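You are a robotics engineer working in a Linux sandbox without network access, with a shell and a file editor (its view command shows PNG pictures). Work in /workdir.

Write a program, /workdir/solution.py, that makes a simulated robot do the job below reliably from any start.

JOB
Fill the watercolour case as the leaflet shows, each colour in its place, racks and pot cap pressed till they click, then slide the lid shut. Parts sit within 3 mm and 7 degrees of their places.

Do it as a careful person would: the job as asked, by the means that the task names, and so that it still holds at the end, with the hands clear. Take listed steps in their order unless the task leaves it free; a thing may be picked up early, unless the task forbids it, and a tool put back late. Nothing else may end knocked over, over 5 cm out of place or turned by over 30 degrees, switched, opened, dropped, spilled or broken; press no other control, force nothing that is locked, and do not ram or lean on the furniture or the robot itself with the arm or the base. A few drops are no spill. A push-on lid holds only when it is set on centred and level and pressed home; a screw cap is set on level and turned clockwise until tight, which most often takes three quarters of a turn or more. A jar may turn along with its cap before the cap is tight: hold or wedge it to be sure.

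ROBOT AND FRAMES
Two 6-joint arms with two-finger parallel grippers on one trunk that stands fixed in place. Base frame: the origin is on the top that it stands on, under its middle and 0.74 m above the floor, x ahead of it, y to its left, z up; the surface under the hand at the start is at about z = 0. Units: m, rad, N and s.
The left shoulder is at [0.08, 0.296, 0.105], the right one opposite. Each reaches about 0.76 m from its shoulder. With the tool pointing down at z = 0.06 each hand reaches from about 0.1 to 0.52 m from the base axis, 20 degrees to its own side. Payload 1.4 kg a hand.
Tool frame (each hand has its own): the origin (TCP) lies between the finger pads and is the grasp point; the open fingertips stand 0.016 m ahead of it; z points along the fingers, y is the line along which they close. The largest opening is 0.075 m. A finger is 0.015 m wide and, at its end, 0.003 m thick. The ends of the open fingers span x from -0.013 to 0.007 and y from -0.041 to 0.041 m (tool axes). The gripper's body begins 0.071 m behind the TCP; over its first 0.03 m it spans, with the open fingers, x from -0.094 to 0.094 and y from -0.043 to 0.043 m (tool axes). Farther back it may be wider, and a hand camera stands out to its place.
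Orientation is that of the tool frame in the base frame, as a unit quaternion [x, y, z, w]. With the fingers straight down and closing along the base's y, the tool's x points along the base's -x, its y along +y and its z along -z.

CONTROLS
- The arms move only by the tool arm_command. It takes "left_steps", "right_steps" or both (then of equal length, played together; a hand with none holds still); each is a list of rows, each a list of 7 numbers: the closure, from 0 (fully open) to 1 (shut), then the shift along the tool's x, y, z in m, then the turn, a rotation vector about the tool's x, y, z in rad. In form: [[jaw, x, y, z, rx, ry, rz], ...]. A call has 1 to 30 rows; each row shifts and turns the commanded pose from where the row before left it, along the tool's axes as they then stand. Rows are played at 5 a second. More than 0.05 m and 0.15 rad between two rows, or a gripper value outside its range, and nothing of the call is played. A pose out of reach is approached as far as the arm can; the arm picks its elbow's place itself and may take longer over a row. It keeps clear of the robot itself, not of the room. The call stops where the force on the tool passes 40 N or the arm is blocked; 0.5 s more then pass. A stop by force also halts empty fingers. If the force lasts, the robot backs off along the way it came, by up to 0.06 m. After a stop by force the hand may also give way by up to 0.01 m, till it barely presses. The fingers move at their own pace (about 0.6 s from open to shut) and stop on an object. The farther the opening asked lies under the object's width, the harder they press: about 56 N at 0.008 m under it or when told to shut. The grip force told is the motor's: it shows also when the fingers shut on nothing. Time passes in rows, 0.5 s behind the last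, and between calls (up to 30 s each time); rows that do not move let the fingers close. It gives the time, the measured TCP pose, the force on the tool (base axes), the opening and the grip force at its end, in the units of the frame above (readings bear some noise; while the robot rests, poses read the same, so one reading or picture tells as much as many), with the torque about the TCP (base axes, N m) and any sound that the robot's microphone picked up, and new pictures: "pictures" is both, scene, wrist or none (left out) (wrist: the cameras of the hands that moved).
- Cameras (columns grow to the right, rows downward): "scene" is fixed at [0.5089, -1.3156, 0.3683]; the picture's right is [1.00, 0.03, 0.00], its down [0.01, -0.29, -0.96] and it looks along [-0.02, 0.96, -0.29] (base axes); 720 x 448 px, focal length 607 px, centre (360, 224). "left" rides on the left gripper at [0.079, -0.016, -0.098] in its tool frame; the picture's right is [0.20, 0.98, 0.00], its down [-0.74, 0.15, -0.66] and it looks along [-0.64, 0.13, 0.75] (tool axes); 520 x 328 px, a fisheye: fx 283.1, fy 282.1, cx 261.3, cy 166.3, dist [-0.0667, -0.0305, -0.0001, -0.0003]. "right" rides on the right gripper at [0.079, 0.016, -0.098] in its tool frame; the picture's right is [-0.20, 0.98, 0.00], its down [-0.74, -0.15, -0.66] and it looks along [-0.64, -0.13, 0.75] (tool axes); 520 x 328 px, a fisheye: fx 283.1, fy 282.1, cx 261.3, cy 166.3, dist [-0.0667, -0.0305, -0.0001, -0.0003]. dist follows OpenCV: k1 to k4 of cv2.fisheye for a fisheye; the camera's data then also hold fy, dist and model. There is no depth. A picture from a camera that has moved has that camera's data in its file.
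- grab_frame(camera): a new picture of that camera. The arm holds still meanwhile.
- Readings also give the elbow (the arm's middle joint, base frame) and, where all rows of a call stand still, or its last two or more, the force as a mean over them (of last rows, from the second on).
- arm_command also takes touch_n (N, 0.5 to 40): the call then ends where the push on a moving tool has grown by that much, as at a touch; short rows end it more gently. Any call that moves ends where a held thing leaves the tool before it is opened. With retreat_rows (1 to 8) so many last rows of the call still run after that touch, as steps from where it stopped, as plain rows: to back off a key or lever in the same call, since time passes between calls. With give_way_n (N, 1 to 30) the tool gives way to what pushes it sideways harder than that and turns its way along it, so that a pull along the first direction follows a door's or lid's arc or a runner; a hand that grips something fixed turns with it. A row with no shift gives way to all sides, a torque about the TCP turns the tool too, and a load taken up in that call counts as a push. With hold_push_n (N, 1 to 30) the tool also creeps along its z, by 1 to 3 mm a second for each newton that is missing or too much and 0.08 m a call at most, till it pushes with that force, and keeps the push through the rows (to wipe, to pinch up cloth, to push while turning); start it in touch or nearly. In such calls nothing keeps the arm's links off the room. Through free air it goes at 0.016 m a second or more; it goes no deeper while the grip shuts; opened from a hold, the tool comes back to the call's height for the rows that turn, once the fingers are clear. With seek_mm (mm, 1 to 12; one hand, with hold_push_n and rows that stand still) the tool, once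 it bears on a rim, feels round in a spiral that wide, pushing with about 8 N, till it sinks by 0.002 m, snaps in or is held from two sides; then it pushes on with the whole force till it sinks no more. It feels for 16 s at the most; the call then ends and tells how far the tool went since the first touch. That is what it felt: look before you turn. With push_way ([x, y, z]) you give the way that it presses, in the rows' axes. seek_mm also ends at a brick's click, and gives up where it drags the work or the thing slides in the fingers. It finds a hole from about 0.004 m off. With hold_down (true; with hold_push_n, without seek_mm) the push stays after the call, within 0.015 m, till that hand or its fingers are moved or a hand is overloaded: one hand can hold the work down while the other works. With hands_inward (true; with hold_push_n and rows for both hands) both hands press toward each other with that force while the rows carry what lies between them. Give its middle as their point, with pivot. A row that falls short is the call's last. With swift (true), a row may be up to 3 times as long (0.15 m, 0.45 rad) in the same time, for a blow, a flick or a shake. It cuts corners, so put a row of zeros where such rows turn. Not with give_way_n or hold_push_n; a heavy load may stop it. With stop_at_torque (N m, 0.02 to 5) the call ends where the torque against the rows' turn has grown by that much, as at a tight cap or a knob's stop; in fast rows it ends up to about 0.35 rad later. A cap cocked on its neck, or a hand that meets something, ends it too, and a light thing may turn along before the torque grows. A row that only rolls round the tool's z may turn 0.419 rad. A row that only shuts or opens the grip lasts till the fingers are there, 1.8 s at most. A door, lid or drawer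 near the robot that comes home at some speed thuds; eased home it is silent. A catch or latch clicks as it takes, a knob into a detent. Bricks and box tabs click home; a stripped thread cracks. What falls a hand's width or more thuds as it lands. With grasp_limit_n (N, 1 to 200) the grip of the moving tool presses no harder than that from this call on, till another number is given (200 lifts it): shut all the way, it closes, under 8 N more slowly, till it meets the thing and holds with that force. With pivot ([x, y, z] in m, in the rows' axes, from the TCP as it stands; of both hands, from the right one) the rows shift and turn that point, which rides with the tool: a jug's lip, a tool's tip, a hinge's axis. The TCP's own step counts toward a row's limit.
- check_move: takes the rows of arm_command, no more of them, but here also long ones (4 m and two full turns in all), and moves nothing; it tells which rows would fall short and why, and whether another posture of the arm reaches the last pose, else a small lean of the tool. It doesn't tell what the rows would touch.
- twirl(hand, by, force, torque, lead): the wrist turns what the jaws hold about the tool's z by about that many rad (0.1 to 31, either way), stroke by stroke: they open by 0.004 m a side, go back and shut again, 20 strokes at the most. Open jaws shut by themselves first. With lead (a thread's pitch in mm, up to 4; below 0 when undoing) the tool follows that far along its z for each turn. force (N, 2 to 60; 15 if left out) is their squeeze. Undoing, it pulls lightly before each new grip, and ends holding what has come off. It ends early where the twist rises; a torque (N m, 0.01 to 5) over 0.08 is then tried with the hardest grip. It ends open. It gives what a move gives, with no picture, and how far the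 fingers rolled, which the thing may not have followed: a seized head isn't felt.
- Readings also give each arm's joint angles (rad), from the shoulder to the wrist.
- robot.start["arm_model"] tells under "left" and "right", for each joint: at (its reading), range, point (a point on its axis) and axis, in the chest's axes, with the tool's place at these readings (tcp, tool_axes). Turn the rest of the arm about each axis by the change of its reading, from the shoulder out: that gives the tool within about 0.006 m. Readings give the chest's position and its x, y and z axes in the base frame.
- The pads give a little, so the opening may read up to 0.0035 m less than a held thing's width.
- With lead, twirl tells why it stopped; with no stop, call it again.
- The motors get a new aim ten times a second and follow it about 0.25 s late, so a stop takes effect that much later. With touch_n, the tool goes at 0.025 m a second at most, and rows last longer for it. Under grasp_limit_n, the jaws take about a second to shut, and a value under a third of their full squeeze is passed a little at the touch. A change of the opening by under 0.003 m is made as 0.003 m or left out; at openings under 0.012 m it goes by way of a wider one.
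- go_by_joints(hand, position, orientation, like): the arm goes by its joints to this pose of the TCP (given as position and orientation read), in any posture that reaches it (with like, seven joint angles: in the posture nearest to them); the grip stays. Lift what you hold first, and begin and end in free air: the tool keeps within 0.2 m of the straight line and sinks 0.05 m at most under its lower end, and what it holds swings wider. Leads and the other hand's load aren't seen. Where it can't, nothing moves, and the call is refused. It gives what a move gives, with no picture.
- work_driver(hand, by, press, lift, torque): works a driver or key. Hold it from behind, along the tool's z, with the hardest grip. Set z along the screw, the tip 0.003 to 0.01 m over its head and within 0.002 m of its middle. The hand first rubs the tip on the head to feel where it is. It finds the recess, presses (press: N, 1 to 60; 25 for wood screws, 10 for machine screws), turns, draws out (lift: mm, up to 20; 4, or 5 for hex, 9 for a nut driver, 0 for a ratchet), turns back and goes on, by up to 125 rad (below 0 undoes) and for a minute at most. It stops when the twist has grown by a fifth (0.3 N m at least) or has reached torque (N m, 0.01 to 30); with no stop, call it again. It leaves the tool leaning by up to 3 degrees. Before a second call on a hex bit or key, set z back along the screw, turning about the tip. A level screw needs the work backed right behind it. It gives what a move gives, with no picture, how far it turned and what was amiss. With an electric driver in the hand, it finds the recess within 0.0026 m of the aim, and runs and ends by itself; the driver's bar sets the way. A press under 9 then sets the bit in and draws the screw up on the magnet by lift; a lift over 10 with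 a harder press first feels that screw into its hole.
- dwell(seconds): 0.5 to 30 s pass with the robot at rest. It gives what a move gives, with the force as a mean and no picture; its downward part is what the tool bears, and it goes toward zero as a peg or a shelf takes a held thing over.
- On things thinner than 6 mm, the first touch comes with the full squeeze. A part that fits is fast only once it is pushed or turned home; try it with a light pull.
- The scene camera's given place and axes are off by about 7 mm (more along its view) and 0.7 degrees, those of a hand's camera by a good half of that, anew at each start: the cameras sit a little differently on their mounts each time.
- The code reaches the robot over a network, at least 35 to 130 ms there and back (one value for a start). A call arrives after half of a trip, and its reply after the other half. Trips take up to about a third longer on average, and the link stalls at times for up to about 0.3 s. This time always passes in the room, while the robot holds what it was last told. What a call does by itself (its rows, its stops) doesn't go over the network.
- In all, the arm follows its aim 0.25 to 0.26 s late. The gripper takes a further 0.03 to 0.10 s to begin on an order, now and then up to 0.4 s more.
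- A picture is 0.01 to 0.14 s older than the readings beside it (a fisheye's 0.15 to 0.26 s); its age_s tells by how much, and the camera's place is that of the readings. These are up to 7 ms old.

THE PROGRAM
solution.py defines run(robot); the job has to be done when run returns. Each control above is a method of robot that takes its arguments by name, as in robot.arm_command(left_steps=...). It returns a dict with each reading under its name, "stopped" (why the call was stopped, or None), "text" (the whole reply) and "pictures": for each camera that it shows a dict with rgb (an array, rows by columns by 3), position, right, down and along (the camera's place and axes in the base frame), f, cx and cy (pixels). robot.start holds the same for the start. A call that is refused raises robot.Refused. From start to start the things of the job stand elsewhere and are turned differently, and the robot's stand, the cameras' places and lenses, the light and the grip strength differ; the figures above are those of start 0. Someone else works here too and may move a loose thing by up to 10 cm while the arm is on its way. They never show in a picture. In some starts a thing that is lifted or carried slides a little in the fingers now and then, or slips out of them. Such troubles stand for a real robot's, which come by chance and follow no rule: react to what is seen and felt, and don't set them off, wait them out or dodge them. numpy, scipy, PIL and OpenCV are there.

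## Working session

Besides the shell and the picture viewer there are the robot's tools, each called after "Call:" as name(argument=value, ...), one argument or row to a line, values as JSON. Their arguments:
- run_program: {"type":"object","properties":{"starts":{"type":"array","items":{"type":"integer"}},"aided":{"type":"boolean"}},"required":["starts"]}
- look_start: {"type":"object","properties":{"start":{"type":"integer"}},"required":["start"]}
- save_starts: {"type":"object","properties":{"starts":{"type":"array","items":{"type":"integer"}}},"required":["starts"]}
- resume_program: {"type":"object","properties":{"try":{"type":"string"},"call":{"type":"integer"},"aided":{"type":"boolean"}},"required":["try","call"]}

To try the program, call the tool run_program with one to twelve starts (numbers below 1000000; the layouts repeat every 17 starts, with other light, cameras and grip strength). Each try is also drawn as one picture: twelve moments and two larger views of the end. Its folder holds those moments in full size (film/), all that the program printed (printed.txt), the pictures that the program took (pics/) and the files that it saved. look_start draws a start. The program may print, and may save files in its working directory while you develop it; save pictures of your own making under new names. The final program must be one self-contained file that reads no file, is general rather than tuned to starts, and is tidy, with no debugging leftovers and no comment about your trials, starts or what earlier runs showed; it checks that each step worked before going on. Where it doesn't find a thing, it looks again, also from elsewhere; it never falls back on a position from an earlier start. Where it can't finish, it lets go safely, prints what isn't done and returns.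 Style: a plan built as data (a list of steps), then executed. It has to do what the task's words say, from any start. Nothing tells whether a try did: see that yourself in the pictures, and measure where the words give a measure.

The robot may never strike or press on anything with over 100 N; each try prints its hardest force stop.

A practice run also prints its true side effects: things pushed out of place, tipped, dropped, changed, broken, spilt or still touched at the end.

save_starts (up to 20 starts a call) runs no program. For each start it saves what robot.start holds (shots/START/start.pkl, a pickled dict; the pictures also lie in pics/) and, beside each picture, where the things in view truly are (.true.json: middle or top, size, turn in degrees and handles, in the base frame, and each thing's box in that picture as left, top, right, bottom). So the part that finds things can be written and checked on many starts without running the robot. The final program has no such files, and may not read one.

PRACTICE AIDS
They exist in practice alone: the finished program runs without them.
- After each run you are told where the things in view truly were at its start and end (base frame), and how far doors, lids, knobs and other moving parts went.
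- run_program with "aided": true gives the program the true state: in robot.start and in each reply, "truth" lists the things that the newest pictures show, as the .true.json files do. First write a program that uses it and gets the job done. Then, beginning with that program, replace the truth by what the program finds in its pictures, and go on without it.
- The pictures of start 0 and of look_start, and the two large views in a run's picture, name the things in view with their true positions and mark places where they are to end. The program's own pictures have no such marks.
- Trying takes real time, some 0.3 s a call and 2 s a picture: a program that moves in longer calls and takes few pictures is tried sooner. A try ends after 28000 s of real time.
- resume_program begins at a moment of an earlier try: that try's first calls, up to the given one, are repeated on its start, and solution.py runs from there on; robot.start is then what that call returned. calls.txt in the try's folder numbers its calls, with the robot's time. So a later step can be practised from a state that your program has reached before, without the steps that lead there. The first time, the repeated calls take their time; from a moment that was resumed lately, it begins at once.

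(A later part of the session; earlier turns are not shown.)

```bash
cd /workdir && cat src/l_worker.py src/m_plan.py; grep -n "PAINTED\|ON_WHITE" src/b_vision.py src/c_scene.py src/a_geometry.py
```

```text
# ---------------------------------------------------------------- the steps of the job

NUDGE_HEIGHT = 0.030
ALIGNED_NOISE = np.diag([0.0003] * 3 + [0.03, 0.03, 0.01]) ** 2
AWKWARD = 2.5       # a part that costs more to take is dragged nearer first


@dataclass
class Step:
    name: str
    action: object          # the Worker's method that does the step
    kind: Kind = None
    way: object = None      # the Worker's method that leads the part in
    seat: tuple = None      # in the case, in mm
    rim: float = 0.0        # how far over the seat the edge lies that the part has to pass, in mm
    colour: str = None
    click: tuple = None     # where on the part to press it home, in mm
    leeway: float = 2.5     # how far over its seat the part may seem to be once it is let go, in mm

    @property
    def T(self):
        return pose(MM * np.array(self.seat))


def entries(step):
    """The ways to lead a pan into its seat with one corner first, each as poses in the case, and their worth.

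    The tilted part comes down beside its place till it touches, sweeps level till its low corner
    meets the seat's corner, and sinks. The last pose is the one that the corner then has.
    """
    half, dip = step.kind.half, min(step.rim + 0.3, 3.8)
    ways, worths = [], []
    for x, y, offset in zip(*combinations((1, -1), (1, -1), (-7.5, -5, -2.5))):
        corner, side = half * (x, y, 0), unit(np.array([x, y, 0]))
        drop = 0.54 * MM * dip * np.cross(UP, corner / half ** 2)
        stations = ((offset, 22, 1), (offset, 4, 1), (offset, -dip - 2, 1), (2, -dip - 2, 1), (7, -dip - 3.5, 1),
                    (5.5, -dip - 5.5, 1), (1, -dip - 5, 0), (0, -dip, 1))
        ways.append([step.T @ pose(corner + MM * (a * side + (step.rim + z) * UP)) @ rot(lean * drop) @ pose(-corner)
                     for a, z, lean in stations])
        worths.append(-0.0008 * offset)
    return np.array(ways), np.array(worths)


class Worker(Handler):
    def __init__(self, robot):
        super().__init__(robot)
        self.done = {}      # by the name of each step that is done, the part that it seated

    def look_over(self, step):
        self.survey()

    def part_for(self, step):
        """The loose part that a step needs; a pan whose paint doesn't show will do till that is seen."""
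        for last_look in (False, True):
            parts = [part for part in self.room.parts if part.kind is step.kind and part.seat is None and part.colour in (step.colour, None)]
            if parts:
                return min(parts, key=lambda part: (part.colour != step.colour, norm(part.middle - self.room.case.middle)))
            if last_look:
                raise Trouble(f"the {step.name} was not found")
            self.search()

    def install(self, step):
        """Bring a part to its seat, or within easy reach if it has none, by way of drags and regrasps where needed."""
        room = self.room
        for _ in range(12):
            part, seat, fitters = self.part_for(step), None, self.hands
            if step.seat is None and remoteness(room, self.hands, part.kind, part.T) < 0.7:
                return part
            if step.seat is not None and part.colour == step.colour:
                fitters = [self.make_room()] if part.kind is LID_KIND else fitters
                seat = room.case.T @ step.T
            move = first_move(room, self.hands, part, seat, fitters)
            if (move is None or move.cost > AWKWARD) and self.bring_nearer(part):
                continue
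            if move is None:
                raise Trouble(f"the {step.name} is out of reach")
            note("==", step.name, move.arm.name, move.last, "cost %.1f r %.2f" % (move.cost, norm(part.middle - move.arm.root * (1, 1, 0))),
                 "tilt %.0f>%.0f" % (tilt_of(move.start @ move.grasp.T @ DOWN) / DEG, tilt_of(move.end @ move.grasp.shut @ DOWN) / DEG),
                 "w %.0f c %.1f" % (move.grasp.width / MM, move.grasp.cost))
            self.take(part, move)
            if not move.last:
                self.put(part, move)
            elif self.insert(part, move, step):
                return part
        raise Trouble(f"the {step.name} could not be brought home")

    def insert(self, part, move, step):
        """Lead a held part into its seat; False if pictures from two sides then show it beside it."""
        arm, room = move.arm, self.room
        equal, arm.clicks = inv(room.case.T @ step.T) @ move.end, 0
        step.way(self, arm, step, equal, self.go(arm, hover(move.end @ inv(arm.hold))))
        views = [self.draw_back(arm)]
        if part.kind is LID_KIND:
            return True
        views.append(self.look_round(arm, part.middle, views))
        if not self.sits(part, step.T @ equal, self.aligned(views), step.leeway):
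            return False
        if step.click:
            self.press(arm, part.T @ inv(equal), step)
            note("PRESSED", truth(part.kind.name, np.array(step.seat) + part.kind.middle / MM))
        part.seat = step.T @ equal
        room.put_case(room.case.T)
        return True

    def aligned(self, views):
        """Views of the case, shifted so that they agree on its place."""
        views = [copy(view) for view in views if view is not None]
        for view, case in zip(views, [self.spot_case(view) for view in views]):
            view.T = self.room.case.T @ inv(case) @ view.T
        return views

    def sits(self, part, seat, views, leeway):
        """Whether aligned views show a part in its seat, or over it by leeway mm at most."""
        kind, room = part.kind, self.room
        wanted, top = room.case.T @ seat, kind.middle + kind.half * UP
        found = examine(kind, wanted, views, (0.003, 0.003, 0.005, 0.1, 0.1, 0.1), kind.upper_wire, ALIGNED_NOISE, hidden=room.behind_walls)
        off = apply(found.T, top) - apply(wanted, top)
        note("SITS", part.colour or kind.name, "%.2f" % found.score, np.r_[off @ room.case.T[:3, :3], between(wanted, found.T)[3:] @ room.case.T[:3, :3]],
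             "apart %.2f" % norm(unit(views[0].eye - part.middle) - unit(views[-1].eye - part.middle)), truth(kind.name, apply(seat, kind.middle) / MM))
        if found.score < 0.35:
            raise Trouble(f"the {kind.name} is not to be seen in its place")
        part.T = found.T
        return norm(off[:2]) < 0.0025 and off[2] < MM * leeway

    def seated_off(self, arm, step, equal):
        """By a picture, the nudge from a seat to the held part."""
        view = self.room.look(arm)
        self.spot_held(arm, view)
        off = between(np.eye(4), inv(self.spot_case(view, 0.003) @ step.T) @ view.tool @ arm.hold @ inv(equal))
        note("OFF", off, arm.force, truth(step.kind.name, np.array(step.seat) + step.kind.middle / MM))
        return off

    def corner_in(self, arm, step, equal, view):
        """Draw a rack's low corner over the floor till it catches in the corner of its shallow recess, and lay the rack flat."""
        y = -np.sign(step.seat[1])
        for x in (1, -1) * 3:
            self.spot_held(arm, view)
            seat, corner = self.spot_case(view) @ step.T, step.kind.half * (x, y, 0)

            def lead(station, lean, *forces, **options):
                """Bring the corner to a station, in mm toward the recess's corner, with forces that way."""
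                T = pose(corner + MM * np.multiply(station, (x, y, 1))) @ rot(lean * DEG * np.array([-8 * y, 4 * x, 0])) @ pose(-corner)
                arm.glide(seat @ T @ equal @ inv(arm.hold), point=apply(arm.hold @ inv(equal), corner),
                          forces=np.multiply(forces or [NO_FORCE], (x, y, 1)) @ seat[:3, :3].T, **options)

            lead((-5, -7, 24), 1, still=0)
            lead((-5, -7, 6), 1, still=0)
            lead((-5, -7, 0), 1, NO_FORCE, (0, 0, -1), pace=0.003)
            lead((1, -6, 0), 1, (0.85, 0, -1), pace=0.002, still=0)
            lead((1, 1, 0), 1, (0.85, 0.85, -1), pace=0.002)
            lead((0.5, 0.5, 0), 0, (0.25, 0.25, -1.4), pace=0.004, still=2)
            if np.abs(self.seated_off(arm, step, equal)[:2]).max() < 0.0013:
                return self.let_go(arm, arm.grasp.width + 0.011)
            view = self.draw_back(arm)
        raise Trouble(f"the {step.name} would not go in")

    def tilt_in(self, arm, step, equal, view):
        """Lead a pan into its cell with one corner first."""
        room, part, tried = self.room, arm.held, np.zeros(12)
        for attempt in range(4):
            self.spot_held(arm, view)
            case = self.spot_case(view)
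            ways, worths = entries(step)
            ways = case @ ways @ equal @ inv(arm.hold)
            load = np.c_[apply(arm.hold, part.kind.rim), np.zeros(len(part.kind.rim))]
            boxes = [box for box in room.boxes([part]) if (box[0][2, 3] + MM * box[2][2]) > MM * (step.seat[2] + step.rim + 1.5)]
            q = inverse(arm.root, ways)
            gaps = [room.clearance(arm, q[:, [0, 1, 2, -1]], arm.gap, None, boxes).min(1) + 0.002,
                    room.low_gap(placed(ways[:, :3], load), boxes).min(1) - 0.0015]
            gaps = np.where(arm.slack(q).min(1) > 0.01, np.min(gaps, 0), -1)
            best = (np.minimum(gaps, 0.004) + 0.1 * gaps + worths - 0.0015 * tried).argmax()
            note("ways", best, "%.1f" % (gaps[best] / MM))
            if gaps[best] < -0.002:
                break
            way = ways[best, :-1]
            tried[best - best % 3:][:3] += 1
            arm.glide(*way[:2], still=0)
            arm.glide(way[2], pace=0.006)
            arm.glide(*shift(z=between(way[2], arm.tool)[2] + 0.0003) @ way[3:5], pace=0.005)
            arm.glide(*way[5:], pace=0.008, still=2)
            off = self.seated_off(arm, step, equal)
            if norm(off[:2]) < 0.002 and off[2] < 0.004 + 0.001 * attempt:
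                return self.let_go(arm, arm.grasp.width + 0.011)
            view = self.draw_back(arm)
        raise Trouble(f"the {step.name} would not go in")

    def nudge_in(self, arm, step, equal, view):
        """Set a round part down a little beside its seat, where it tips in, and sweep it home with one finger."""
        room, opening = self.room, arm.grasp.width + 0.008
        self.spot_held(arm, view)
        case = self.spot_case(view)
        tool = case @ step.T @ equal @ arm.grasp.shut
        bottom = tool @ arm.hold
        lowest = np.r_[bottom[:2, 3], apply(bottom, step.kind.rim)[:, 2].min()]
        down = pose(apply(case @ step.T, MM * step.rim * UP) - lowest) @ tool
        level_with = shift(z=apply(case, NUDGE_HEIGHT * UP)[2] - apply(down, TIP)[:, 2].min()) @ down
        sweeps = np.array([[pose(a * sign * tool[:3, 1]) @ T for a, T in ((-0.003, down), (-0.003, level_with), (0.0085, level_with))]
                           for sign in (1, -1)])
        boxes = room.boxes([arm.held] + [part for part in room.parts if part.kind is POT_KIND and step.kind is CAP_KIND])
        gaps = room.clearance(arm, inverse(arm.root, sweeps), opening, None, boxes).min(1)
        note("sweeps", gaps / MM)
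        down, start, end = sweeps[gaps.argmax()]
        arm.glide(hover(down, 0.025), shift(z=0.008) @ down, shift(z=-0.003) @ down, pace=0.008, still=2)
        note("down", between(down, arm.tool), truth(step.kind.name, np.array(step.seat) + step.kind.middle / MM))
        self.let_go(arm, opening)
        note("open", truth(step.kind.name, np.array(step.seat) + step.kind.middle / MM))
        arm.glide(start, end, shift(z=0.003) @ level_with, pace=0.005)

    def lay_in(self, arm, step, equal, view):
        """Lower the brush past the end wall, line it up over its forks and let it drop in."""
        forks = MM * np.array([[-69, 0, 0], [68, 0, 0]])
        self.spot_held(arm, view)
        seat = self.spot_case(view) @ step.T

        def tools(*stations):
            return [seat @ shift(MM * x, 0, MM * z) @ equal @ inv(arm.hold) for x, z in stations]

        arm.glide(*tools((6, 33), (6, 15)), still=2)
        for attempt in range(8):
            seat = self.spot_case(self.room.look(arm)) @ step.T
            arm.glide(*tools((3, 12), (0, 6), (-2, 1)), pace=0.006, still=2)
            off = apply(inv(seat) @ arm.tool @ arm.hold @ inv(equal), forks) - forks
            note("lay", off.ravel() / MM, truth("brush", step.seat), arm.force)
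            if np.abs(off[:, 1]).max() < 0.0015 + 0.0002 * attempt:
                break
            arm.glide(shift(z=0.01) @ arm.tool, still=2)
        else:
            raise Trouble("the brush would not line up with its forks")
        arm.glide(*tools((-9, 1)), pace=0.006)
        self.let_go(arm, arm.grasp.width + 0.008)

    def press(self, arm, T, step):
        """Press on a part at T with the shut fingers till it clicks."""
        room, point, arm.opening = self.room, apply(T, MM * np.array(step.click)), 0
        tools = pose(point) @ rot_z(heading(point - arm.root)) @ SLANTS
        tools = tools @ pose(-fingertip(tools))
        costs = tool_costs(room, arm, shift(z=0.003) @ tools, 0, room.boxes([part for part in room.parts if part.seat is None]))
        touch, before = tools[costs.argmin()], room.case.T
        touch = self.spot_case(self.go(arm, hover(touch))) @ inv(before) @ touch
        arm.glide(hover(touch, 0.012), shift(z=-0.001) @ touch)
        for force in (6, 12, 17, 22, 28):
            if not arm.clicks:
                arm.push(-force * UP, pace=0.01, still=2)
                note("press", force, between(touch, arm.tool), arm.force, arm.reply.get("heard"))
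        arm.push(NO_FORCE, pace=0.01)
        arm.glide(hover(touch), still=2)
        if not arm.clicks:
            raise Trouble("there was no click")

    def make_room(self):
        """Drag the case to where the lid can be slid in; gives the arm to slide it with."""
        def best_arm(place):
            return min(self.hands, key=lambda arm: entry_costs(arm, place))

        self.move_case(lambda places: np.min([entry_costs(arm, places) for arm in self.hands], 0),
                       lambda place: lid_fits(self.room, best_arm(place), place))
        return best_arm(self.room.case.T)

    def thread_in(self, arm, step, equal, view):
        """Feel one corner of the lid into its groove, swing the other in after it, and slide the lid half way."""
        self.spot_held(arm, view)
        case, hold = self.spot_case(view), arm.hold @ inv(equal)

        def lead(*stations, forces=(NO_FORCE,), **options):
            """Lead the lid through stations with forces in the case's axes; gives where its corner is, as lid_at counts."""
            arm.glide(*(case @ lid_at(*station) @ inv(hold) for station in stations), point=apply(hold, LID_CORNER),
                      forces=forces @ case[:3, :3].T, **options)
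            corner = apply(inv(case) @ arm.tool @ hold, LID_CORNER) / MM - GROOVE[0] * UP
            note("lead", np.array(stations[-1][:3]), corner, truth("lid"), arm.force)
            return corner

        on_walls = lead((116, LID[1], 20, 0, 0, -2), (116, LID[1], 2, 0, 0, -2), forces=(NO_FORCE, -UP), pace=0.008, still=2)
        case = case @ shift(z=MM * (on_walls[2] + GROOVE[0] - CASE_HEIGHT))
        lead((116, LID[1], 18))
        for _ in range(4):
            lead((140, 56, 18, 8, 1))
            beside, bias = np.array([117, 60, 4.5, 8, 0.5]), np.zeros(5)
            for _ in range(4):
                miss = beside[:3] - lead(beside + bias + (4, -6, 6, 0, 0), beside + bias, pace=0.006)
                if np.abs(miss).max() < 1.2:
                    break
                bias[:3] += miss
            lead(bias + (117, 65, 4.5, 8, 0.5), forces=(NO_FORCE, (0, 1.5, 0)), pace=0.003)
            lead(bias + (117, 66, -2, 8, 0.5), forces=((0, 1.5, 0), (0, 1.5, -1.2)), pace=0.001)
            lead(bias + (117, 69, 0, 3, 0.5), forces=((0, 1.5, -1),), pace=0.002)
            lead(bias + (114, 69, 0, 0, 0.3), forces=((0, 1, -0.5),), pace=0.001)
            x, y, z = lead(bias + (104, 69, 0, -1, 0.3), forces=((0, 1, -0.5),), pace=0.001)
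            if x < 112 and abs(z) < 3:
                break
            lead((140, y - 2, z + 1), pace=0.005)
        else:
            raise Trouble("the lid would not enter its grooves")
        arm.held.seat = lid_at(x) @ equal
        stations = [(ahead, y - 1, z + 0.5) for ahead in range(80, -41, -20)]
        able = arm.slack(inverse(arm.root, np.array([hover(case @ lid_at(*station) @ inv(hold)) for station in stations]))) > 0.03
        x, _, _ = lead(*stations[:max(1, np.cumprod(able).sum())], pace=0.01)
        arm.held.seat = lid_at(x) @ equal
        self.let_go(arm, arm.grasp.opening)

    def shut(self, step):
        """Slide the lid along its grooves till a picture shows it home."""
        room = self.room
        lid = next(part for part in room.parts if part.kind is LID_KIND)
        room.put_case(room.case.T)
        for _ in range(5):
            view = room.look(self.busy)
            case = self.spot_case(view)
            lid.T = case @ lid.seat
            seen = inv(case) @ self.spot(lid, view)
            short = seen[0, 3] - LID_SHUT[0, 3]
            note("LID", between(LID_SHUT, seen), truth("lid"))
            lid.seat = shift(short) @ LID_SHUT @ rot_z(np.round(yaw_of(seen) / np.pi) * np.pi)
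            if short < 0.0015:
                return lid
            path = shift(-np.linspace(0, short + 0.008, 3 + int(short / 0.012))) @ lid.seat
            end = inv(room.case.T) @ self.slide(lid, room.case.T @ path, -1.5 * case[:3, 0])
            lid.seat[0, 3] = max(end[0, 3], LID_SHUT[0, 3])
            room.put_case(room.case.T)
            self.busy.glide(hover(self.busy.tool, 0.015), hover(self.busy.tool), still=2)
        raise Trouble("the lid would not shut")

    def tidy(self, step):
        """Drag a board that has been moved back to where it stood."""
        for board, home in zip(self.room.boards, self.homes):
            def astray(poses):
                return 60 * norm(poses[..., :3, 3] - home[:3, 3]) + 6 * np.abs(wrap(yaw_of(poses) - yaw_of(home)))

            while astray(board.T) > 2:
                drag = best_drag(self.room, self.hands, board, astray)
                if drag is None or board.drags > 9:
                    raise Trouble("a board could not be put back")
                self.drag(drag)

    def rest(self, step):
        for arm in sorted(self.hands, key=lambda arm: arm is not self.busy):
            self.room.travel(arm, self.room.parked(arm))


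# ---------------------------------------------------------------- the job, in the leaflet's order

PLAN = [
    Step("look over the bench", Worker.look_over),
    *(Step(f"{row} rack", Worker.install, RACK_KIND, Worker.corner_in, (*seat, 11), 2, click=(CELL_PITCH / 2, 0, RACK[2]))
      for row, seat in zip(("warm", "cool"), RACK_SEATS)),
    *(Step(f"{colour} pan", Worker.install, PAN_KIND, Worker.tilt_in,
           (RACK_SEATS[k // 5][0] + CELL_PITCH * (k % 5 - 2), RACK_SEATS[k // 5][1], 14), 7, colour)
      for k, colour in enumerate(PAINTS)),
    *(Step(f"{which} well", Worker.install, WELL_KIND, Worker.nudge_in, (*seat, 12.4), 6)
      for which, seat in zip(("inner", "outer"), WELL_SEATS)),
    Step("pot", Worker.install, POT_KIND, Worker.nudge_in, (*POT_SEAT, 12.4), 6, leeway=4),
    Step("pot cap", Worker.install, CAP_KIND, Worker.nudge_in, (*POT_SEAT, 29.4), 7, click=(0, 0, CAP[1]), leeway=5),
    Step("brush", Worker.install, BRUSH_KIND, Worker.lay_in, (-41.3, 0, 31), 4),
    Step("fetch the lid", Worker.install, LID_KIND),
    Step("put the boards back", Worker.tidy),
    Step("lid", Worker.install, LID_KIND, Worker.thread_in, (CASE_LENGTH + LID[0], 0, CASE_HEIGHT)),
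    Step("shut the lid", Worker.shut),
    Step("take the hands away", Worker.rest),
]
TRIES = 7


def work(worker):
    """Do the first step that isn't done, over and over, till none is left or one has failed too often."""
    failures, troubled = Counter(), False
    while (steps := [step for step in PLAN if step.name not in worker.done]) and failures[steps[0].name] < TRIES:
        step = steps[0]
        try:
            if troubled:
                worker.recover()
            note("STEP", step.name, None if troubled else checkpoint(worker, "s%d" % PLAN.index(step)))
            worker.done[step.name], troubled = step.action(worker, step), False
        except Exception as trouble:
            note("EXC", "" if isinstance(trouble, Trouble) else traceback.format_exc(limit=-3))
            print(f"{step.name}: {trouble}")
            note("TROUBLE", step.name, trouble, checkpoint(worker, "t%d" % sum(failures.values())))
            failures[step.name] += 1
            troubled = True
    return steps


def run(robot):
    worker = Worker(robot)
    left = work(worker)
    print("Not done: " + ", ".join(step.name for step in left) if left else "The case is filled and shut.")
src/b_vision.py:102:ANY, BRIGHT, DARK, LINE, PAINTED, ON_WHITE, WARM, COOL = range(8)
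src/b_vision.py:227:        wires.append(silhouette(*PAINT[:2], PAN_BODY[2], PAINT[2], eye, PAINTED, 2.2))
src/b_vision.py:228:        wires[0][facing(wires[0], eye, 0.25), 6] = ON_WHITE
src/b_vision.py:296:    return cylinder_wire(*CAP, eye, PAINTED, PAINTED)
src/b_vision.py:308:    return np.vstack([edge(butt - side, neck - side, PAINTED), edge(neck + side, butt + side, PAINTED),
src/b_vision.py:309:                      edge(neck + top - 0.5 * side, neck + top + 0.5 * side, PAINTED, 0.7),
src/b_vision.py:310:                      edge(butt + away + 0.25 * side, butt + away - 0.25 * side, PAINTED, 0.6),
src/b_vision.py:380:        elif look == PAINTED and paint is not None:
src/b_vision.py:383:        elif look == ON_WHITE:
```

```bash
cd /workdir && sed -n 335,432p src/b_vision.py; cat t15.py; cat dev.py
```

```text
        for ends, step in zip(FINGER_EDGES[:3 + pad_shown], (2.1, 2.1, 0.5, 2.7)):
            wires.append(edge(*((ends + (0, gap / MM / 2, 0)) * (1, sign, 1))[::sign], DARK, step))
    return np.vstack(wires)


def finger_hulls(gap):
    tip = [[7, 0, 16], [7, 2.7, 16], [-6.5, 0, 16], [-6.5, 2.7, 16]]
    knee = [[7, 0, -11], [7, 7.5, -11], [-24.5, 0, -11], [-24.5, 7.5, -11]]
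    root = [[7, 0, -70], [7, 25, -70], [7, 23.5, -49], [-61, 0, -65], [-61, 20, -65]]
    hulls = [(np.array(piece) + (0, gap / MM / 2, 0)) * (1, sign, 1)
             for piece in (tip + knee, knee + root) for sign in (1, -1)]
    return [MM * hull for hull in hulls + [box_corners((-90, -62, -85), (7, 62, -61))]]


# ---------------------------------------------------------------- fitting a wire to a picture

@dataclass
class Fit:
    T: np.ndarray
    score: float        # share of the visible samples that lie on an edge
    count: int          # visible samples
    info: np.ndarray    # what the picture alone tells about a nudge of T


def edge_strength(view, pixels, normals, looks, reach, blocked, paint):
    """Edges of the right look across each sample: their offsets in pixels and strengths, 0 to 1."""
    coarse = max(1.0, reach / 8)
    steps = np.arange(-reach - 2.5 * coarse, reach + 2.6 * coarse, 0.5 * coarse)
    line = pixels[:, None] + steps[:, None] * normals[:, None]
    along = normals[:, None, ::-1] * (1.3, -1.3)
    profile = sum(sample(view.tone, line + k * along, cv2.INTER_CUBIC) for k in (-1, 0, 1)) / 3
    profile = np.maximum(profile, 1)
    change = profile[:, 5:-3] - profile[:, 3:-5]
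    grey = profile.mean(2)
    inner, outer = profile[:, 8:], profile[:, :-8]
    size, rise = norm(change) / np.sqrt(3), change.mean(2)
    strength, trust = size.copy(), np.ones_like(size)
    for look in np.unique(looks):
        rows = looks == look
        if look in (BRIGHT, DARK):
            strength[rows] = rise[rows] * (1 if look == BRIGHT else -1)
        elif look == LINE:
            ridge = grey[rows, 4:-4] - 0.5 * (grey[rows, 8:] + grey[rows, :-8])
            sides = grey[rows, 4:-4] - np.maximum(grey[rows, 8:], grey[rows, :-8])
            strength[rows], trust[rows] = ridge, ramp(sides / np.maximum(ridge, 0.01), -0.3, 0.3)
        elif look == PAINTED and paint is not None:
            like = likeness(inner[rows], paint)
            trust[rows] = like * np.maximum(ramp(like - likeness(outer[rows], paint), 0.05, 0.4), 0.1)
        elif look == ON_WHITE:
            strength[rows] = 0.5 * (profile[rows, 3:-5].min(2) - profile[rows, 5:-3].min(2))
        elif look in (WARM, COOL):
            mask = ramp((1 if look == WARM else -1) * warmth(profile[rows]), 0.1, 0.35)
            strength[rows] = 2 * (mask[:, 5:-3] - mask[:, 3:-5])
    free = view.sees(line, blocked)
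    free = free[:, 2:-6] & free[:, 6:-2]
    before, here, after = strength[:, :-2], strength[:, 1:-1], strength[:, 2:]
    peak = (here > before) & (here >= after) & (here > 0.06) & free[:, 1:-1]
    offsets = steps[5:-5] + 0.25 * coarse * (before - after) / np.minimum(before - 2 * here + after, -1e-9)
    here = np.maximum(here, 0)
    return np.where(peak, offsets, 0), peak * trust[:, 1:-1] * here ** 2 / (here ** 2 + 0.2 ** 2)


def fit(view, wire_of, T, spread, reaches=(8, 5, 3, 2), paint=None, blocked=None, hidden=None, start=None):
    """The pose near T at which a wire lies on the picture's edges.

    spread holds the doubt in T as six deviations or as a covariance, both for a nudge.
    """
    blocked = view.blocked if blocked is None else blocked
    prior = np.diag(1 / np.square(spread)) if np.ndim(spread) == 1 else np.linalg.inv(spread)
    now = T if start is None else start
    for reach in np.repeat(reaches, 2):
        wire = wire_of(apply(inv(now), view.eye), now[2, :3])
        points = apply(now, wire[:, :3])
        pixels = view.project(points)
        shown = view.sees(pixels, blocked)
        if hidden is not None:
            shown &= ~hidden(points, view.eye)
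        if shown.sum() < 6:
            return Fit(now, 0.0, 0, np.zeros((6, 6)))
        wire, points, pixels = wire[shown], points[shown], pixels[shown]
        slopes = np.stack([view.project(points + 1e-5 * e) - pixels for e in np.eye(3)], 2) / 1e-5
        tangents = unit(np.einsum("nij,nj->ni", slopes, wire[:, 3:6] @ now[:3, :3].T))
        normals = tangents[:, ::-1] * (1, -1)
        across = np.einsum("ni,nij->nj", normals, slopes)
        J = np.c_[across, np.cross(points - now[:3, 3], across)]
        offsets, strengths = edge_strength(view, pixels, normals, wire[:, 6], reach + 1, blocked, paint)
        step, rows, moved = np.zeros(6), np.arange(len(J)), between(T, now)
        for _ in range(5):
            misses = offsets - (J @ step)[:, None]
            weights = strengths * np.exp(-0.5 * (misses / (reach / 2.5)) ** 2)
            best = weights.argmax(1)
            weight = weights[rows, best] / (0.3 + 0.1 * reach) ** 2
            info = J.T @ (J * weight[:, None])
            step = np.linalg.solve(info + prior, J.T @ (weight * offsets[rows, best]) - prior @ moved)
        now = nudge(now, step)
    return Fit(now, float(weights[rows, best].mean()), len(J), info)


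from dbg2 import *
NAMES={'paint pan':'pan','pan rack':'rack','mixing well':'well','rinsing pot':'pot','pot cap':'cap','travel brush':'brush','sliding lid':'lid'}
def get(s):
    room,views,truth,C=pickle.load(open(f'cal{s}.pkl','rb'))
    tc=[t for t in truth if t['name']=='watercolour case'][0];A=room.case.T@inv(flat(*tc['centre'][:2],tc['yaw']*DEG))
    return room,views,[(NAMES[t['name']],apply(A,t['centre']),t['tilt']) for t in truth if t['name'] in NAMES],C
if __name__=='__main__':
  for s in map(int,sys.argv[1:]):
    room,views,truth,C=get(s);t=time.time()
    for v in views: v.blocked|=v.cover([apply(room.case.T,MM*box_corners(*upright(CASE_LENGTH,CASE_WIDTH,CASE_HEIGHT))),apply(room.leaflet,MM*leaflet_corners())],2)
    P=bench_points(room);out=[]
    for sc,kind,T in candidates(room,views,P[:,:2].min(0),P[:,:2].max(0),KINDS,{}):
        p=resting_part(room,kind,T,views)
        near=min(truth,key=lambda t:norm(t[1]-p.middle)+.03*(t[0]!=kind.name))
        out.append(dict(s=s,kind=kind.name,peak=sc,score=p.score,T=p.T,mid=p.middle,paint=p.paint,near=near[0],d=norm(near[1]-p.middle),tilt=near[2],up=T[2,2]))
    pickle.dump(out,open(f'cand{s}.pkl','wb'));print(s,len(out),round(time.time()-t,1),len(truth))


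# ================================================================ development harness
import pickle, io, glob as _glob, traceback, time as _time
np.set_printoptions(precision=1, suppress=True, linewidth=200)
QUIET = False
class Spy:
    def __init__(s, robot, count=0):
        s.robot, s.count, s.log, s.start, s.Refused, s.views = robot, count, [], robot.start, robot.Refused, []
    def __getattr__(s, name):
        def call(**k):
            s.count += 1
            r = getattr(s.robot, name)(**k)
            s.log.append((s.count, name, {a: b for a, b in k.items() if 'steps' not in a}, {a: b for a, b in r.items() if a != 'pictures'}))
            extra = [l for l in r['text'].split('\n') if not l.startswith(('left_', 'right_', 'chest', 'clock')) and 'joints allow' not in l]
            if name != 'grab_frame' and extra: note('  >>', ' | '.join(extra)[:300])
            return r
        return call
SPY = None
LINES = []
def note(*items):
    def show(x):
        if isinstance(x, np.ndarray) and x.shape == (6,): return '[%.1f %.1f %.1f | %.1f %.1f %.1f]' % (*(x[:3] / MM), *(x[3:] / DEG))
        return str(x)
    line = ' '.join([str(SPY.count if SPY else '')] + [show(x) for x in items])
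    LINES.append(line)
    if not QUIET: print(line)
def _shared():
    out = {n: v for n, v in globals().items() if isinstance(v, (type, Kind, type(note))) and getattr(v, '__module__', None) == note.__module__}
    out['SPY'] = SPY
    return out
def dump(obj, path):
    names = {id(v): n for n, v in _shared().items() if v is not None}
    class P(pickle.Pickler):
        def persistent_id(s, o): return names.get(id(o))
    with open(path, 'wb') as f: P(f).dump(obj)
def undump(path):
    class U(pickle.Unpickler):
        def persistent_load(s, n): return globals()[n]
    with open(path, 'rb') as f: return U(f).load()
def checkpoint(w, name):
    dump((SPY.count, w), f'ck_{name}.pkl'); flush(); return name + ' %ds' % (_time.time() - T0)
T0 = _time.time()
def flush():
    open('notes.txt', 'w').write('\n'.join(LINES) + '\n')
_look = Room.look
def _spied_look(room, arm):
    v = _look(room, arm)
    if SPY is not None and room.case is not None:
        SPY.views.append(dict(call=SPY.count, rgb=cv2.imencode('.jpg', v.rgb, [1, 97, cv2.IMWRITE_JPEG_SAMPLING_FACTOR, cv2.IMWRITE_JPEG_SAMPLING_FACTOR_444])[1], T=v.T, tool=v.tool, gap=v.gap, arm=arm.name, blocked=np.packbits(v.blocked), gain=v.gain, focal=v.focal, centre=v.centre, dist=v.dist,
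                              case=room.case.T, parts=[(p.kind.name, p.T, p.colour) for p in room.parts], hold=arm.hold, held=arm.held and arm.held.kind.name))
    return v
Room.look = _spied_look
_follow = Arm.follow
LAGS = []
def _spied_follow(arm, path, pace=0.04, still=1, forces=(0 * UP,), **k):
    q0 = arm.q
    _follow(arm, path, pace, still, forces, **k)
    if len(path): LAGS.append(dict(call=SPY.count, arm=arm.name, q0=q0, path=np.array(path), pace=pace, still=still, force=np.array(forces[-1]), aim=arm.aim, motor=arm.motor, q=arm.q, droop=arm.droop(arm.q), z=arm.tool[2, 3], friction=arm.friction(arm.q), rub=arm.rub))
Arm.follow = _spied_follow
_final_run = run
def run(robot):
    global SPY
    SPY = Spy(robot)
    try:
        if RESUME:
            SPY.count, w = undump(_glob.glob('/workdir/runs/%s*/ck_%s.pkl' % RESUME)[0])
        else:
            w = Worker(SPY)
        experiment(w)
    except Exception:
        print(" | ".join(l.strip() for l in traceback.format_exc(limit=-4).split("\n")[1:] if "~" not in l and "^" not in l)[-600:])
    finally:
        pickle.dump(dict(log=SPY.log, views=SPY.views, lags=LAGS), open('log.pkl', 'wb')); open('notes.txt', 'w').write('\n'.join(LINES) + '\n')
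def pick(w, name, colour=None, k=0):
    return [p for p in w.room.parts if p.kind.name == name and (colour is None or p.colour == colour)][k]
def truth(name, near=None):
    """the true place of a thing in the case's frame (mm), from the latest reply that lists both"""
    L = [e[3]['truth'] for e in SPY.log if e[3].get('truth')]
    if not L: return None
    cases = [t for l in L for t in l if t['name'] == 'watercolour case']
    if not cases: return None
    C = flat(*cases[-1]['centre'][:2], cases[-1]['yaw'] * DEG)
    out = [(apply(inv(C), np.array(t['centre'])) / MM, wrap(t['yaw'] - cases[-1]['yaw'], 180), t['tilt']) for t in L[-1] if name in t['name']]
    if near is not None: out = sorted(out, key=lambda o: norm(o[0][:2] - np.array(near)[:2]))[:1]
    return ' '.join('T(%.1f %.1f %.1f y%d t%d)' % (*(o[0] - (0 if near is None else np.array(near))), o[1], o[2]) for o in out)
```

```bash
cd /workdir && cat > t80.py <<'E'
from t15 import *
import lib
out=[]
for s in map(int,sys.argv[1:]):
    room,views,truth,C=get(s);t=time.time()
    find_parts(room,views,bench_points(room));txt=''
    for p in room.parts:
        near=min(truth,key=lambda t:norm(t[1]-p.middle)+.03*(t[0]!=p.kind.name));d=norm(near[1]-p.middle)
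        if d>.015 and p.kind.name not in('rack','cap','lid') or d<.012 and abs(near[2]-tilt_of(p.T)/DEG)>6 and p.kind is not BRUSH_KIND or merit(p)<.58: txt+=' [%s %s m%.2f d%d t%d/%d]'%(p.kind.name,p.colour,merit(p),d*1000,tilt_of(p.T)/DEG,near[2])
    print(s,len(room.parts),'%.0fs'%(time.time()-t),txt,flush=True)
E
python3 - <<'E'
from ed import *
sub('b_vision','0.05, 0.4), 0.1)','0.05, 0.4), 0.3)')
sub('b_vision','strength[rows] = 0.5 * (profile','strength[rows] = 0.7 * (profile')
sub('i_find','''            for part in sorted(found, key=merit, reverse=True):
                least = 0.62 if part.T[2, 2] < 0.7 else 0.5 if rest is kind.rests[-1] else 0.57
                if missing() and merit(part) > least and vacant(part):
                    room.parts.append(part)
''','''            for part in sorted(found, key=belief, reverse=True):
                if missing() and belief(part) > (0.45 if rest is kind.rests[-1] else 0.56) and vacant(part):
                    room.parts.append(part)
''')
sub('i_find','''    for kind in KINDS:
        def missing():''','''    def belief(part):
        """A part's merit, less if it lies in an unlikely way or where a close look has found none."""
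        ups = np.abs(part.T[2, :3]) > 0.7
        unlikely = 0 if part.T[2, 2] > 0.7 or part.kind is BRUSH_KIND else 0.08 if ups[0] or part.kind.round else 0.15
        return merit(part) - unlikely - 0.08 * sum(kind is part.kind and norm(place - part.middle) < 0.012 for kind, place in room.phantoms)

    for kind in KINDS:
        def missing():''')
E
grep -n "mishaps" src/*.py; sed -n 1,60p src/g_room.py
```

```text
src/g_room.py:34:        self.mishaps = []       # the tool's poses at troubles, to be shunned
src/j_grasps.py:74:    for T in room.mishaps:
src/k_handler.py:119:        room.mishaps.append(arm.tool)


# ---------------------------------------------------------------- the room and ways through it

WALL = 0.17
SLATS = [((13, y - 4, 0), (113, y + 4, 14)) for y in (75, -75)]
BRUSH_RESTS = [((-57, y - 3, 0), (-39, y + 3, 13.5)) for y in (55, -48)]
PRONGS = [((x - 2, y - 3, 0), (x + 2, y + 3, 20)) for x in (-55, -41) for y in (55, -48)]
FORKS = [((x - 3, -7.5, 0), (x + 3, 7.5, 34)) for x in (-110, 26.5)]
UPRIGHT, FOLDED = np.array([0, -0.15, 1.7, 1.3, 0, 0]), np.array([0, -0.75, 2.15, 1.2, 0, 0])
HEADROOM = 0.02


def posture(reach, height, tilt):
    """The angles that hold the tool so far out and up, tilted outward by so many degrees."""
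    return inverse(0.105 * UP, shift(reach, 0, height) @ rot_y(-tilt * DEG) @ DOWN)


def lifted(arm, q, height):
    """Angles near q that hold the tool about that much higher."""
    J = jacobian(arm.root, q, forward(arm.root, q)[:3, 3]) * np.array([1, 1, 1, 0.15, 0.15, 0.15])[:, None]
    return q + J.T @ np.linalg.solve(J @ J.T + 0.0005 * np.eye(6), np.r_[height * UP, 0, 0, 0])


class Room:
    """What is known to stand where, and how clear of it an arm stays."""

    def __init__(self, arms, bench):
        self.arms, self.bench = arms, bench
        self.leaflet, self.leaflet_doubt = bench, (0.035, 0.15)
        balls = placed(inv(bench), np.vstack([arm.balls() for arm in arms]))
        self.wall = max(WALL, (balls[:, 0] + balls[:, 3]).max() + HEADROOM)     # the arms don't begin in it
        self.boards, self.case, self.parts = [], None, []
        self.mishaps = []       # the tool's poses at troubles, to be shunned
        self.random = np.random.default_rng(0)

    def other(self, arm):
        return self.arms[1 - self.arms.index(arm)]

    def look(self, arm):
        return arm.look(np.vstack([MAST_BALLS, arm_balls(arm.root, arm.q)[0], self.other(arm).balls()]))

    def put_case(self, T):
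        self.case.T = level(T)
        for part in self.parts:
            if part.seat is not None:
                part.T = self.case.T @ part.seat

    def behind_walls(self, points, eye):
        return behind(apply(inv(self.case.T), points), apply(inv(self.case.T), eye), CASE_WALLS[:4])

    def in_case(self, part):
        return box_distance(apply(inv(self.case.T), part.middle)[:2], -CASE_KIND.half[:2], CASE_KIND.half[:2]) < 0

    def ground(self, points, soft=0.001, grow=0.0):
        """The height of the table or board under points."""
        half = MM * np.array(BOARD_SIZE) + grow
        beside = [box_distance(apply(inv(board.T), points)[..., :2], -half, half) for board in self.boards]
        return MM * BOARD_HEIGHT * ramp(np.min(beside, 0), soft, -soft)
```

```bash
cd /workdir && python3 - <<'E'
from ed import *
sub('g_room','''        self.random = np''','''        self.phantoms = []      # the kinds and places of parts that a close look didn't find
        self.random = np''')
sub('i_find','''        return merit(part) - unlikely - 0.08 * sum(kind is part.kind and norm(place - part.middle) < 0.012 for kind, place in room.phantoms)
''','''        misses = sum(kind is part.kind and norm(place - part.middle) < 0.012 for kind, place in room.phantoms)
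        return merit(part) - unlikely - 0.07 * min(misses, 2)
''')
sub('k_handler','''        if found.score < 0.4:
            raise Trouble(f"the {kind.name} is not where it was")''','''        if found.score < 0.4:
            room.phantoms.append((kind, part.middle))
            raise Trouble(f"the {kind.name} is not where it was")''')
E
sed -i 's/room,views,truth,C=pickle.load(open(f.cal{s}.pkl.,.rb.))/&;room.phantoms=[]/' t15.py
./build.sh dev.py x20.py && (python3 t80.py 0 1 2 3 4 5 6 7 8 > o1.txt & python3 t80.py 9 10 11 12 13 14 15 16 > o2.txt; wait; cat o1.txt o2.txt); python3 -c "from t74 import *; show('x')"
```

```text
0 18 15s  [pan pink m0.56 d3 t0/0]
1 18 15s  [well None m0.60 d10 t3/14] [pan blue m0.55 d6 t0/23] [pan None m0.66 d141 t136/0]
2 18 14s  [cap None m0.57 d70 t0/0]
3 18 11s 
4 18 12s  [pan pink m0.57 d2 t0/0]
5 18 12s 
6 18 12s 
7 18 9s 
8 18 12s  [pan blue m0.56 d2 t0/0]
9 18 12s 
10 18 14s  [pan black m0.56 d0 t0/0] [pan brown m0.56 d3 t0/0] [pan pink m0.51 d1 t0/0]
11 18 12s  [well None m0.72 d5 t3/12]
12 18 16s  [pan orange m0.52 d6 t0/23]
13 18 11s  [pot None m0.65 d9 t1/12]
14 18 12s  [pan blue m0.55 d5 t0/21]
15 18 11s 
16 18 10s 
x 0 med [-0.2  0.  -0.9  1.6  0.7] sd [0.9 0.7 0.8 3.1 0.1] bad 8 193
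x 10 med [ 0.   0.1 -1.3  2.   0.7] sd [0.7 0.7 0.7 3.9 0.1] bad 16 193
x -10 med [-0.4 -0.  -0.7  1.3  0.7] sd [0.9 0.7 0.7 4.8 0.1] bad 17 193
```

```bash
cd /workdir && python3 - <<'E'
from ed import *
sub('k_handler','''            raise Trouble(f"the {kind.name} was not gripped")''','''            self.room.phantoms.append((kind, part.middle))
            raise Trouble(f"the {kind.name} was not gripped")''')
E
ls runs | tail -8; grep -h "SITS brush" runs/05*/notes.txt | cut -c1-160; sed -n 296,316p src/b_vision.py; cat vw.py | head -40
```

```text
052_start7
052_start9
053_start0
053_start1
053_start3
053_start4
053_start7
053_start9
961 SITS brush 0.55 [-1.6 0.8 3.3 | -0.1 2.8 -2.4] apart 0.65 T(-0.1 -1.2 0.0 y0 t34)
672 SITS brush 0.57 [-0.1 0.1 -1.8 | 2.5 3.8 0.4] apart 0.60 T(0.1 -0.8 0.0 y0 t11)
506 SITS brush 0.54 [-10.6 4.9 13.5 | -2.1 2.4 -1.2] apart 0.66 T(-0.0 -0.8 0.0 y0 t37)
    return cylinder_wire(*CAP, eye, PAINTED, PAINTED)


BRUSH_RADIUS, BRUSH_BUTT, BRUSH_NECK, BRUSH_FERRULE, BRUSH_TIP = 4.0, -78, 41, 64.5, 79


def brush_wire(eye, up=UP):
    """The outline of the handle, ferrule and hair; the origin lies on the axis, x runs to the tip."""
    side = BRUSH_RADIUS * unit(np.cross(eye, (1, 0, 0)))
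    top = BRUSH_RADIUS * unit(eye * (0, 1, 1))
    butt, neck, end, tip = np.outer([BRUSH_BUTT + BRUSH_RADIUS, BRUSH_NECK, BRUSH_FERRULE, BRUSH_TIP - 3], (1, 0, 0))
    away = BRUSH_RADIUS * unit(np.cross(eye - MM * butt, side))
    return np.vstack([edge(butt - side, neck - side, PAINTED), edge(neck + side, butt + side, PAINTED),
                      edge(neck + top - 0.5 * side, neck + top + 0.5 * side, PAINTED, 0.7),
                      edge(butt + away + 0.25 * side, butt + away - 0.25 * side, PAINTED, 0.6),
                      edge(neck - side, end - side), edge(end + side, neck + side),
                      edge(end - side, tip - 0.2 * side, ANY, 2.5), edge(tip + 0.2 * side, end + side, ANY, 2.5)])


LID, LID_BAND, HANDLE = (123.5, 68.5, 3.6), (119.3, 61.2), (21.4, 7, 21)

# vw.py RUN [-s scale] [-c cols] [-z half] [-n] calls... : logged views with overlays -> pics/a.png
from dbg import *
KN={k.name:k for k in KINDS}
def rundir(r): return r if '/' in str(r) else sorted(glob.glob('/workdir/runs/%s*'%r))[0]
def views_of(r):
    L=pickle.load(open(rundir(r)+'/log.pkl','rb'));out={}
    for e in L['views']:
        v=View(dict(rgb=e['rgb'] if e['rgb'].ndim==3 else cv2.imdecode(e['rgb'],1),f=e['focal'][0],fy=e['focal'][1],cx=e['centre'][0],cy=e['centre'][1],dist=e['dist'],position=e['T'][:3,3],right=e['T'][:3,0],down=e['T'][:3,1],along=e['T'][:3,2]))
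        v.balance(e['gain']);v.blocked=np.unpackbits(e['blocked'])[:v.blocked.size].reshape(v.blocked.shape)>0;v.tool,v.gap,v.e=e['tool'],e['gap'],e;out[e['call']]=v
    return out,L['log']
def crop(im,v,p,half,sc):
    u,r=(v.project(p)*sc).astype(int);h=int(half*sc);u=np.clip(u,h,im.shape[1]-h);r=np.clip(r,min(h,im.shape[0]//2),im.shape[0]-min(h,im.shape[0]//2))
    return im[max(r-h,0):r+h,u-h:u+h]
if __name__=='__main__':
    import argparse
    ap=argparse.ArgumentParser();ap.add_argument('run');ap.add_argument('calls',nargs='*',type=int);ap.add_argument('-s',type=float,default=1);ap.add_argument('-c',type=int,default=2);ap.add_argument('-z',type=int,default=0);ap.add_argument('-n',action='store_true')
    a=ap.parse_intermixed_args();V,_=views_of(a.run);print(list(V));ims=[]
    for c in a.calls or V:
        v=V[c];im=canvas(v,a.s,.8)
        if not a.n:
            for k,T,col in v.e['parts']:
                if k!=v.e['held'] or norm(T[:3,3]-(v.tool@v.e['hold'])[:3,3])>.2: overlay(im,v,KN[k].wire,T,a.s)
            if v.e['held']: overlay(im,v,KN[v.e['held']].wire,v.tool@v.e['hold'],a.s,(255,0,255))
            overlay(im,v,case_wire,v.e['case'],a.s,(0,255,255))
        if a.z: im=crop(im,v,apply(v.tool,(0,0,.016)),a.z,a.s).copy()
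        cv2.putText(im,str(c),(4,16),0,.55,(0,255,255),2);ims.append(im)
    sheet(ims,a.c)
```

```bash
cd /workdir && grep -l "506 SITS brush" runs/05*/notes.txt; grep -l "961 SITS brush" runs/05*/notes.txt;  grep -l "672 SITS brush" runs/05*/notes.txt; R=$(grep -l "506 SITS brush" runs/05*/notes.txt | cut -d/ -f2); ./nt.sh $R 485 540 | cut -c1-170
```

```text
runs/053_start9/notes.txt
runs/053_start3/notes.txt
runs/053_start4/notes.txt
486 spot brush None ['0.66', '0.68'] [0.1 -2.6 2.7 | 1.5 0.1 -0.1] tilt 15
487 feel: seen 2.8 felt [5.5 5.5] [-1.4 -3.4 10. ]
488 spot brush None ['0.47'] [-2.7 1.2 0.2 | 1.1 -0.1 0.9] tilt 15
488 miss [-2.0 0.0 5.5 | 0.4 -1.3 1.0]
489 miss [-1.1 1.5 -1.9 | -0.0 -0.3 -0.3]
490 miss [0.6 0.1 0.3 | 0.1 0.1 -0.3]
491 gap 7.4 42.2 [0.3 1.2 0.4]
495 held 0.54 n 32 [-0.0 -0.1 -0.8 | 0.0 -0.2 -0.6] gap 7.4
495 case 0.77 n 394 [0.7 -0.7 1.6 | 0.2 0.3 -0.2]
497 case 0.80 n 392 [-0.0 -1.2 1.6 | -0.2 0.1 0.1]
498 lay [939.3 -720.5 2390.9 | 53.0 51.4 206.0] T(-0.0 -0.8 1.0 y0 t37) [2.6 2.3 0.8]
506 case 0.77 n 374 [1.5 1.6 2.1 | 0.3 0.2 0.1]
506 case 0.74 n 476 [-3.3 -1.7 1.5 | 0.1 0.5 -0.0]
506 SITS brush 0.54 [-10.6 4.9 13.5 | -2.1 2.4 -1.2] apart 0.66 T(-0.0 -0.8 0.0 y0 t37)
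506 == brush left True cost 0.0 r 0.24 tilt 3>30 w 9 c 0.0
509 spot brush None ['0.70', '0.74'] [5.8 -3.4 2.9 | 0.4 4.4 1.6] tilt 6
511 spot brush None ['0.59'] [-0.5 -1.6 -2.7 | 0.6 -0.9 -0.2] tilt 5
511 miss [-0.6 2.0 -2.8 | -0.1 1.2 -0.3]
512 miss [0.2 1.8 0.2 | -0.3 0.0 -0.2]
513 gap 0.0 19.8 [0.4 1.5 0.8]
513 TROUBLE brush the brush was not gripped t0 616s
530 find_box case 0.73
530 relocate 0.96 n 116 [0.2 1.8 0.5 | 0.2 0.3 -1.5]
530 relocate 0.98 n 129 [-0.7 0.1 0.9 | 0.4 0.6 0.1]
530 relocate 0.98 n 116 [-1.6 0.1 0.3 | -0.1 0.2 0.1]
530 relocate 0.71 n 486 [1.5 -0.8 1.6 | -0.1 0.1 -0.2]
530 relocate 0.80 n 529 [-0.4 1.4 1.4 | -0.1 0.2 0.0]
530 relocate 0.79 n 496 [-0.9 -0.7 0.4 | -0.1 0.1 0.1]
530 search 7 views; found [] 18
530 STEP brush None
530 == brush left True cost 0.5 r 0.25 tilt 30>30 w 9 c 0.0
533 spot brush None ['0.68', '0.58', '0.55'] [-2.6 4.6 0.4 | 2.6 -4.6 0.4] tilt 30
535 spot brush None ['0.28'] [-2.0 5.9 -2.1 | 2.9 -3.2 -1.2] tilt 30
535 TROUBLE brush the brush is not where it was t1 669s
```

```bash
cd /workdir && cat dl.py rp.py | head -50; python3 vw.py 053_start9 505 506 -s 1.3 -c 2 | tail -1 | cut -c1-100
```

```text
# load a checkpoint offline
from vw import *
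import lib,types
def loadck(run,name):
    class U(pickle.Unpickler):
        def persistent_load(s,n): return None if n=='SPY' else getattr(lib,n)
    return U(open(rundir(run)+'/ck_%s.pkl'%name,'rb')).load()[1]
def mm(x): return '[%.1f %.1f %.1f | %.1f %.1f %.1f]'%(*(x[:3]/MM),*(x[3:]/DEG))
lib.note=lambda *a:print(*[mm(x) if isinstance(x,np.ndarray) and x.shape==(6,) else x for x in a])
# rebuild a run's views offline
from dl import *
import json
def picture(run,name):
    f='runs/%s/pics/%s'%(run,name);d=json.load(open(f+'.json'));d['rgb']=cv2.imread(f+'.png')[:,:,::-1].copy();return d
def survey_of(run):
    w=loadck(run,'s1');L=pickle.load(open('runs/%s/log.pkl'%run,'rb'))['log'];room=w.room;views=[];truth={}
    last=int([l for l in open('runs/%s/notes.txt'%run) if 'STEP warm rack' in l][0].split()[0])
    names=sorted(f[:-5] for f in os.listdir('runs/%s/pics'%run) if f.endswith('.json') and '.true' not in f and not f.startswith('000'))
    room.case=None;room.parts=[];room.boards=[];k=0
    for a in room.arms: a.errors=a.errors*0;a.gain=np.ones(3)
    for c,n,kw,r in L[:last]:
        for t in r.get('truth') or []: truth.setdefault((t['name'],round(t['centre'][0],2),round(t['centre'][1],2)),t)
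        if n=='grab_frame':
            name=names[k];k+=1
            if kw['camera']!='scene':
                a=[a for a in room.arms if a.name==kw['camera']][0];pic=picture(run,name)
                a.robot=types.SimpleNamespace(grab_frame=lambda camera:{'pictures':{camera:pic}});views.append(room.look(a));views[-1].call=c
        else:
            for a in room.arms: a.read(r)
    return w,views,list(truth.values())
import os
[60, 62, 70, 77, 79, 86, 90, 93, 96, 105, 107, 113, 120, 124, 127, 130, 139, 141, 147, 152, 156, 159Traceback (most recent call last):
  File "/workdir/vw.py", line 19, in <module>
    v=V[c];im=canvas(v,a.s,.8)
      ~^^^
KeyError: 505
```

```bash
cd /workdir && cat > t81.py <<'E'
from dl import *
ims=[]
for run,call in (('053_start9',506),('053_start3',961),('053_start4',672)):
    V,_=views_of(run);w=loadck(run,'s17');cs=[c for c in V if c<=call][-2:]
    w.room.put_case(V[cs[0]].e['case']);part=[p for p in w.room.parts if p.kind is BRUSH_KIND][0];part.T=w.room.case.T@PLAN[17].T
    views=w.aligned([V[c] for c in cs]);wanted=w.room.case.T@PLAN[17].T
    for spread in ((0.003,0.003,0.005,0.1,0.1,0.1),(0.003,0.003,0.001,0.01,0.01,0.04)):
        f=examine(BRUSH_KIND,wanted,views,spread,BRUSH_KIND.upper_wire,ALIGNED_NOISE,hidden=w.room.behind_walls)
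        print(run,cs,'%.2f'%f.score,mm(between(np.eye(4),inv(wanted)@f.T)))
    for v in views:
        im=canvas(v,1,.8);overlay(im,v,brush_wire,f.T,1,(0,255,0));ims.append(im)
sheet(ims,2)
E
python3 t81.py | grep -v ^case
```

```text
053_start9 [503, 506] 0.61 [-2.4 1.5 3.8 | 4.6 1.6 -0.1]
053_start9 [503, 506] 0.61 [-2.0 1.3 2.3 | 0.0 0.2 -0.1]
053_start3 [958, 961] 0.64 [-2.1 -0.8 1.1 | -2.6 -0.8 -0.2]
053_start3 [958, 961] 0.38 [-0.2 -2.7 -1.7 | -0.0 0.4 0.3]
053_start4 [669, 672] 0.47 [-1.0 -0.7 1.1 | 1.6 6.0 1.3]
053_start4 [669, 672] 0.59 [-2.2 -1.5 1.3 | 0.0 0.3 0.3]
```

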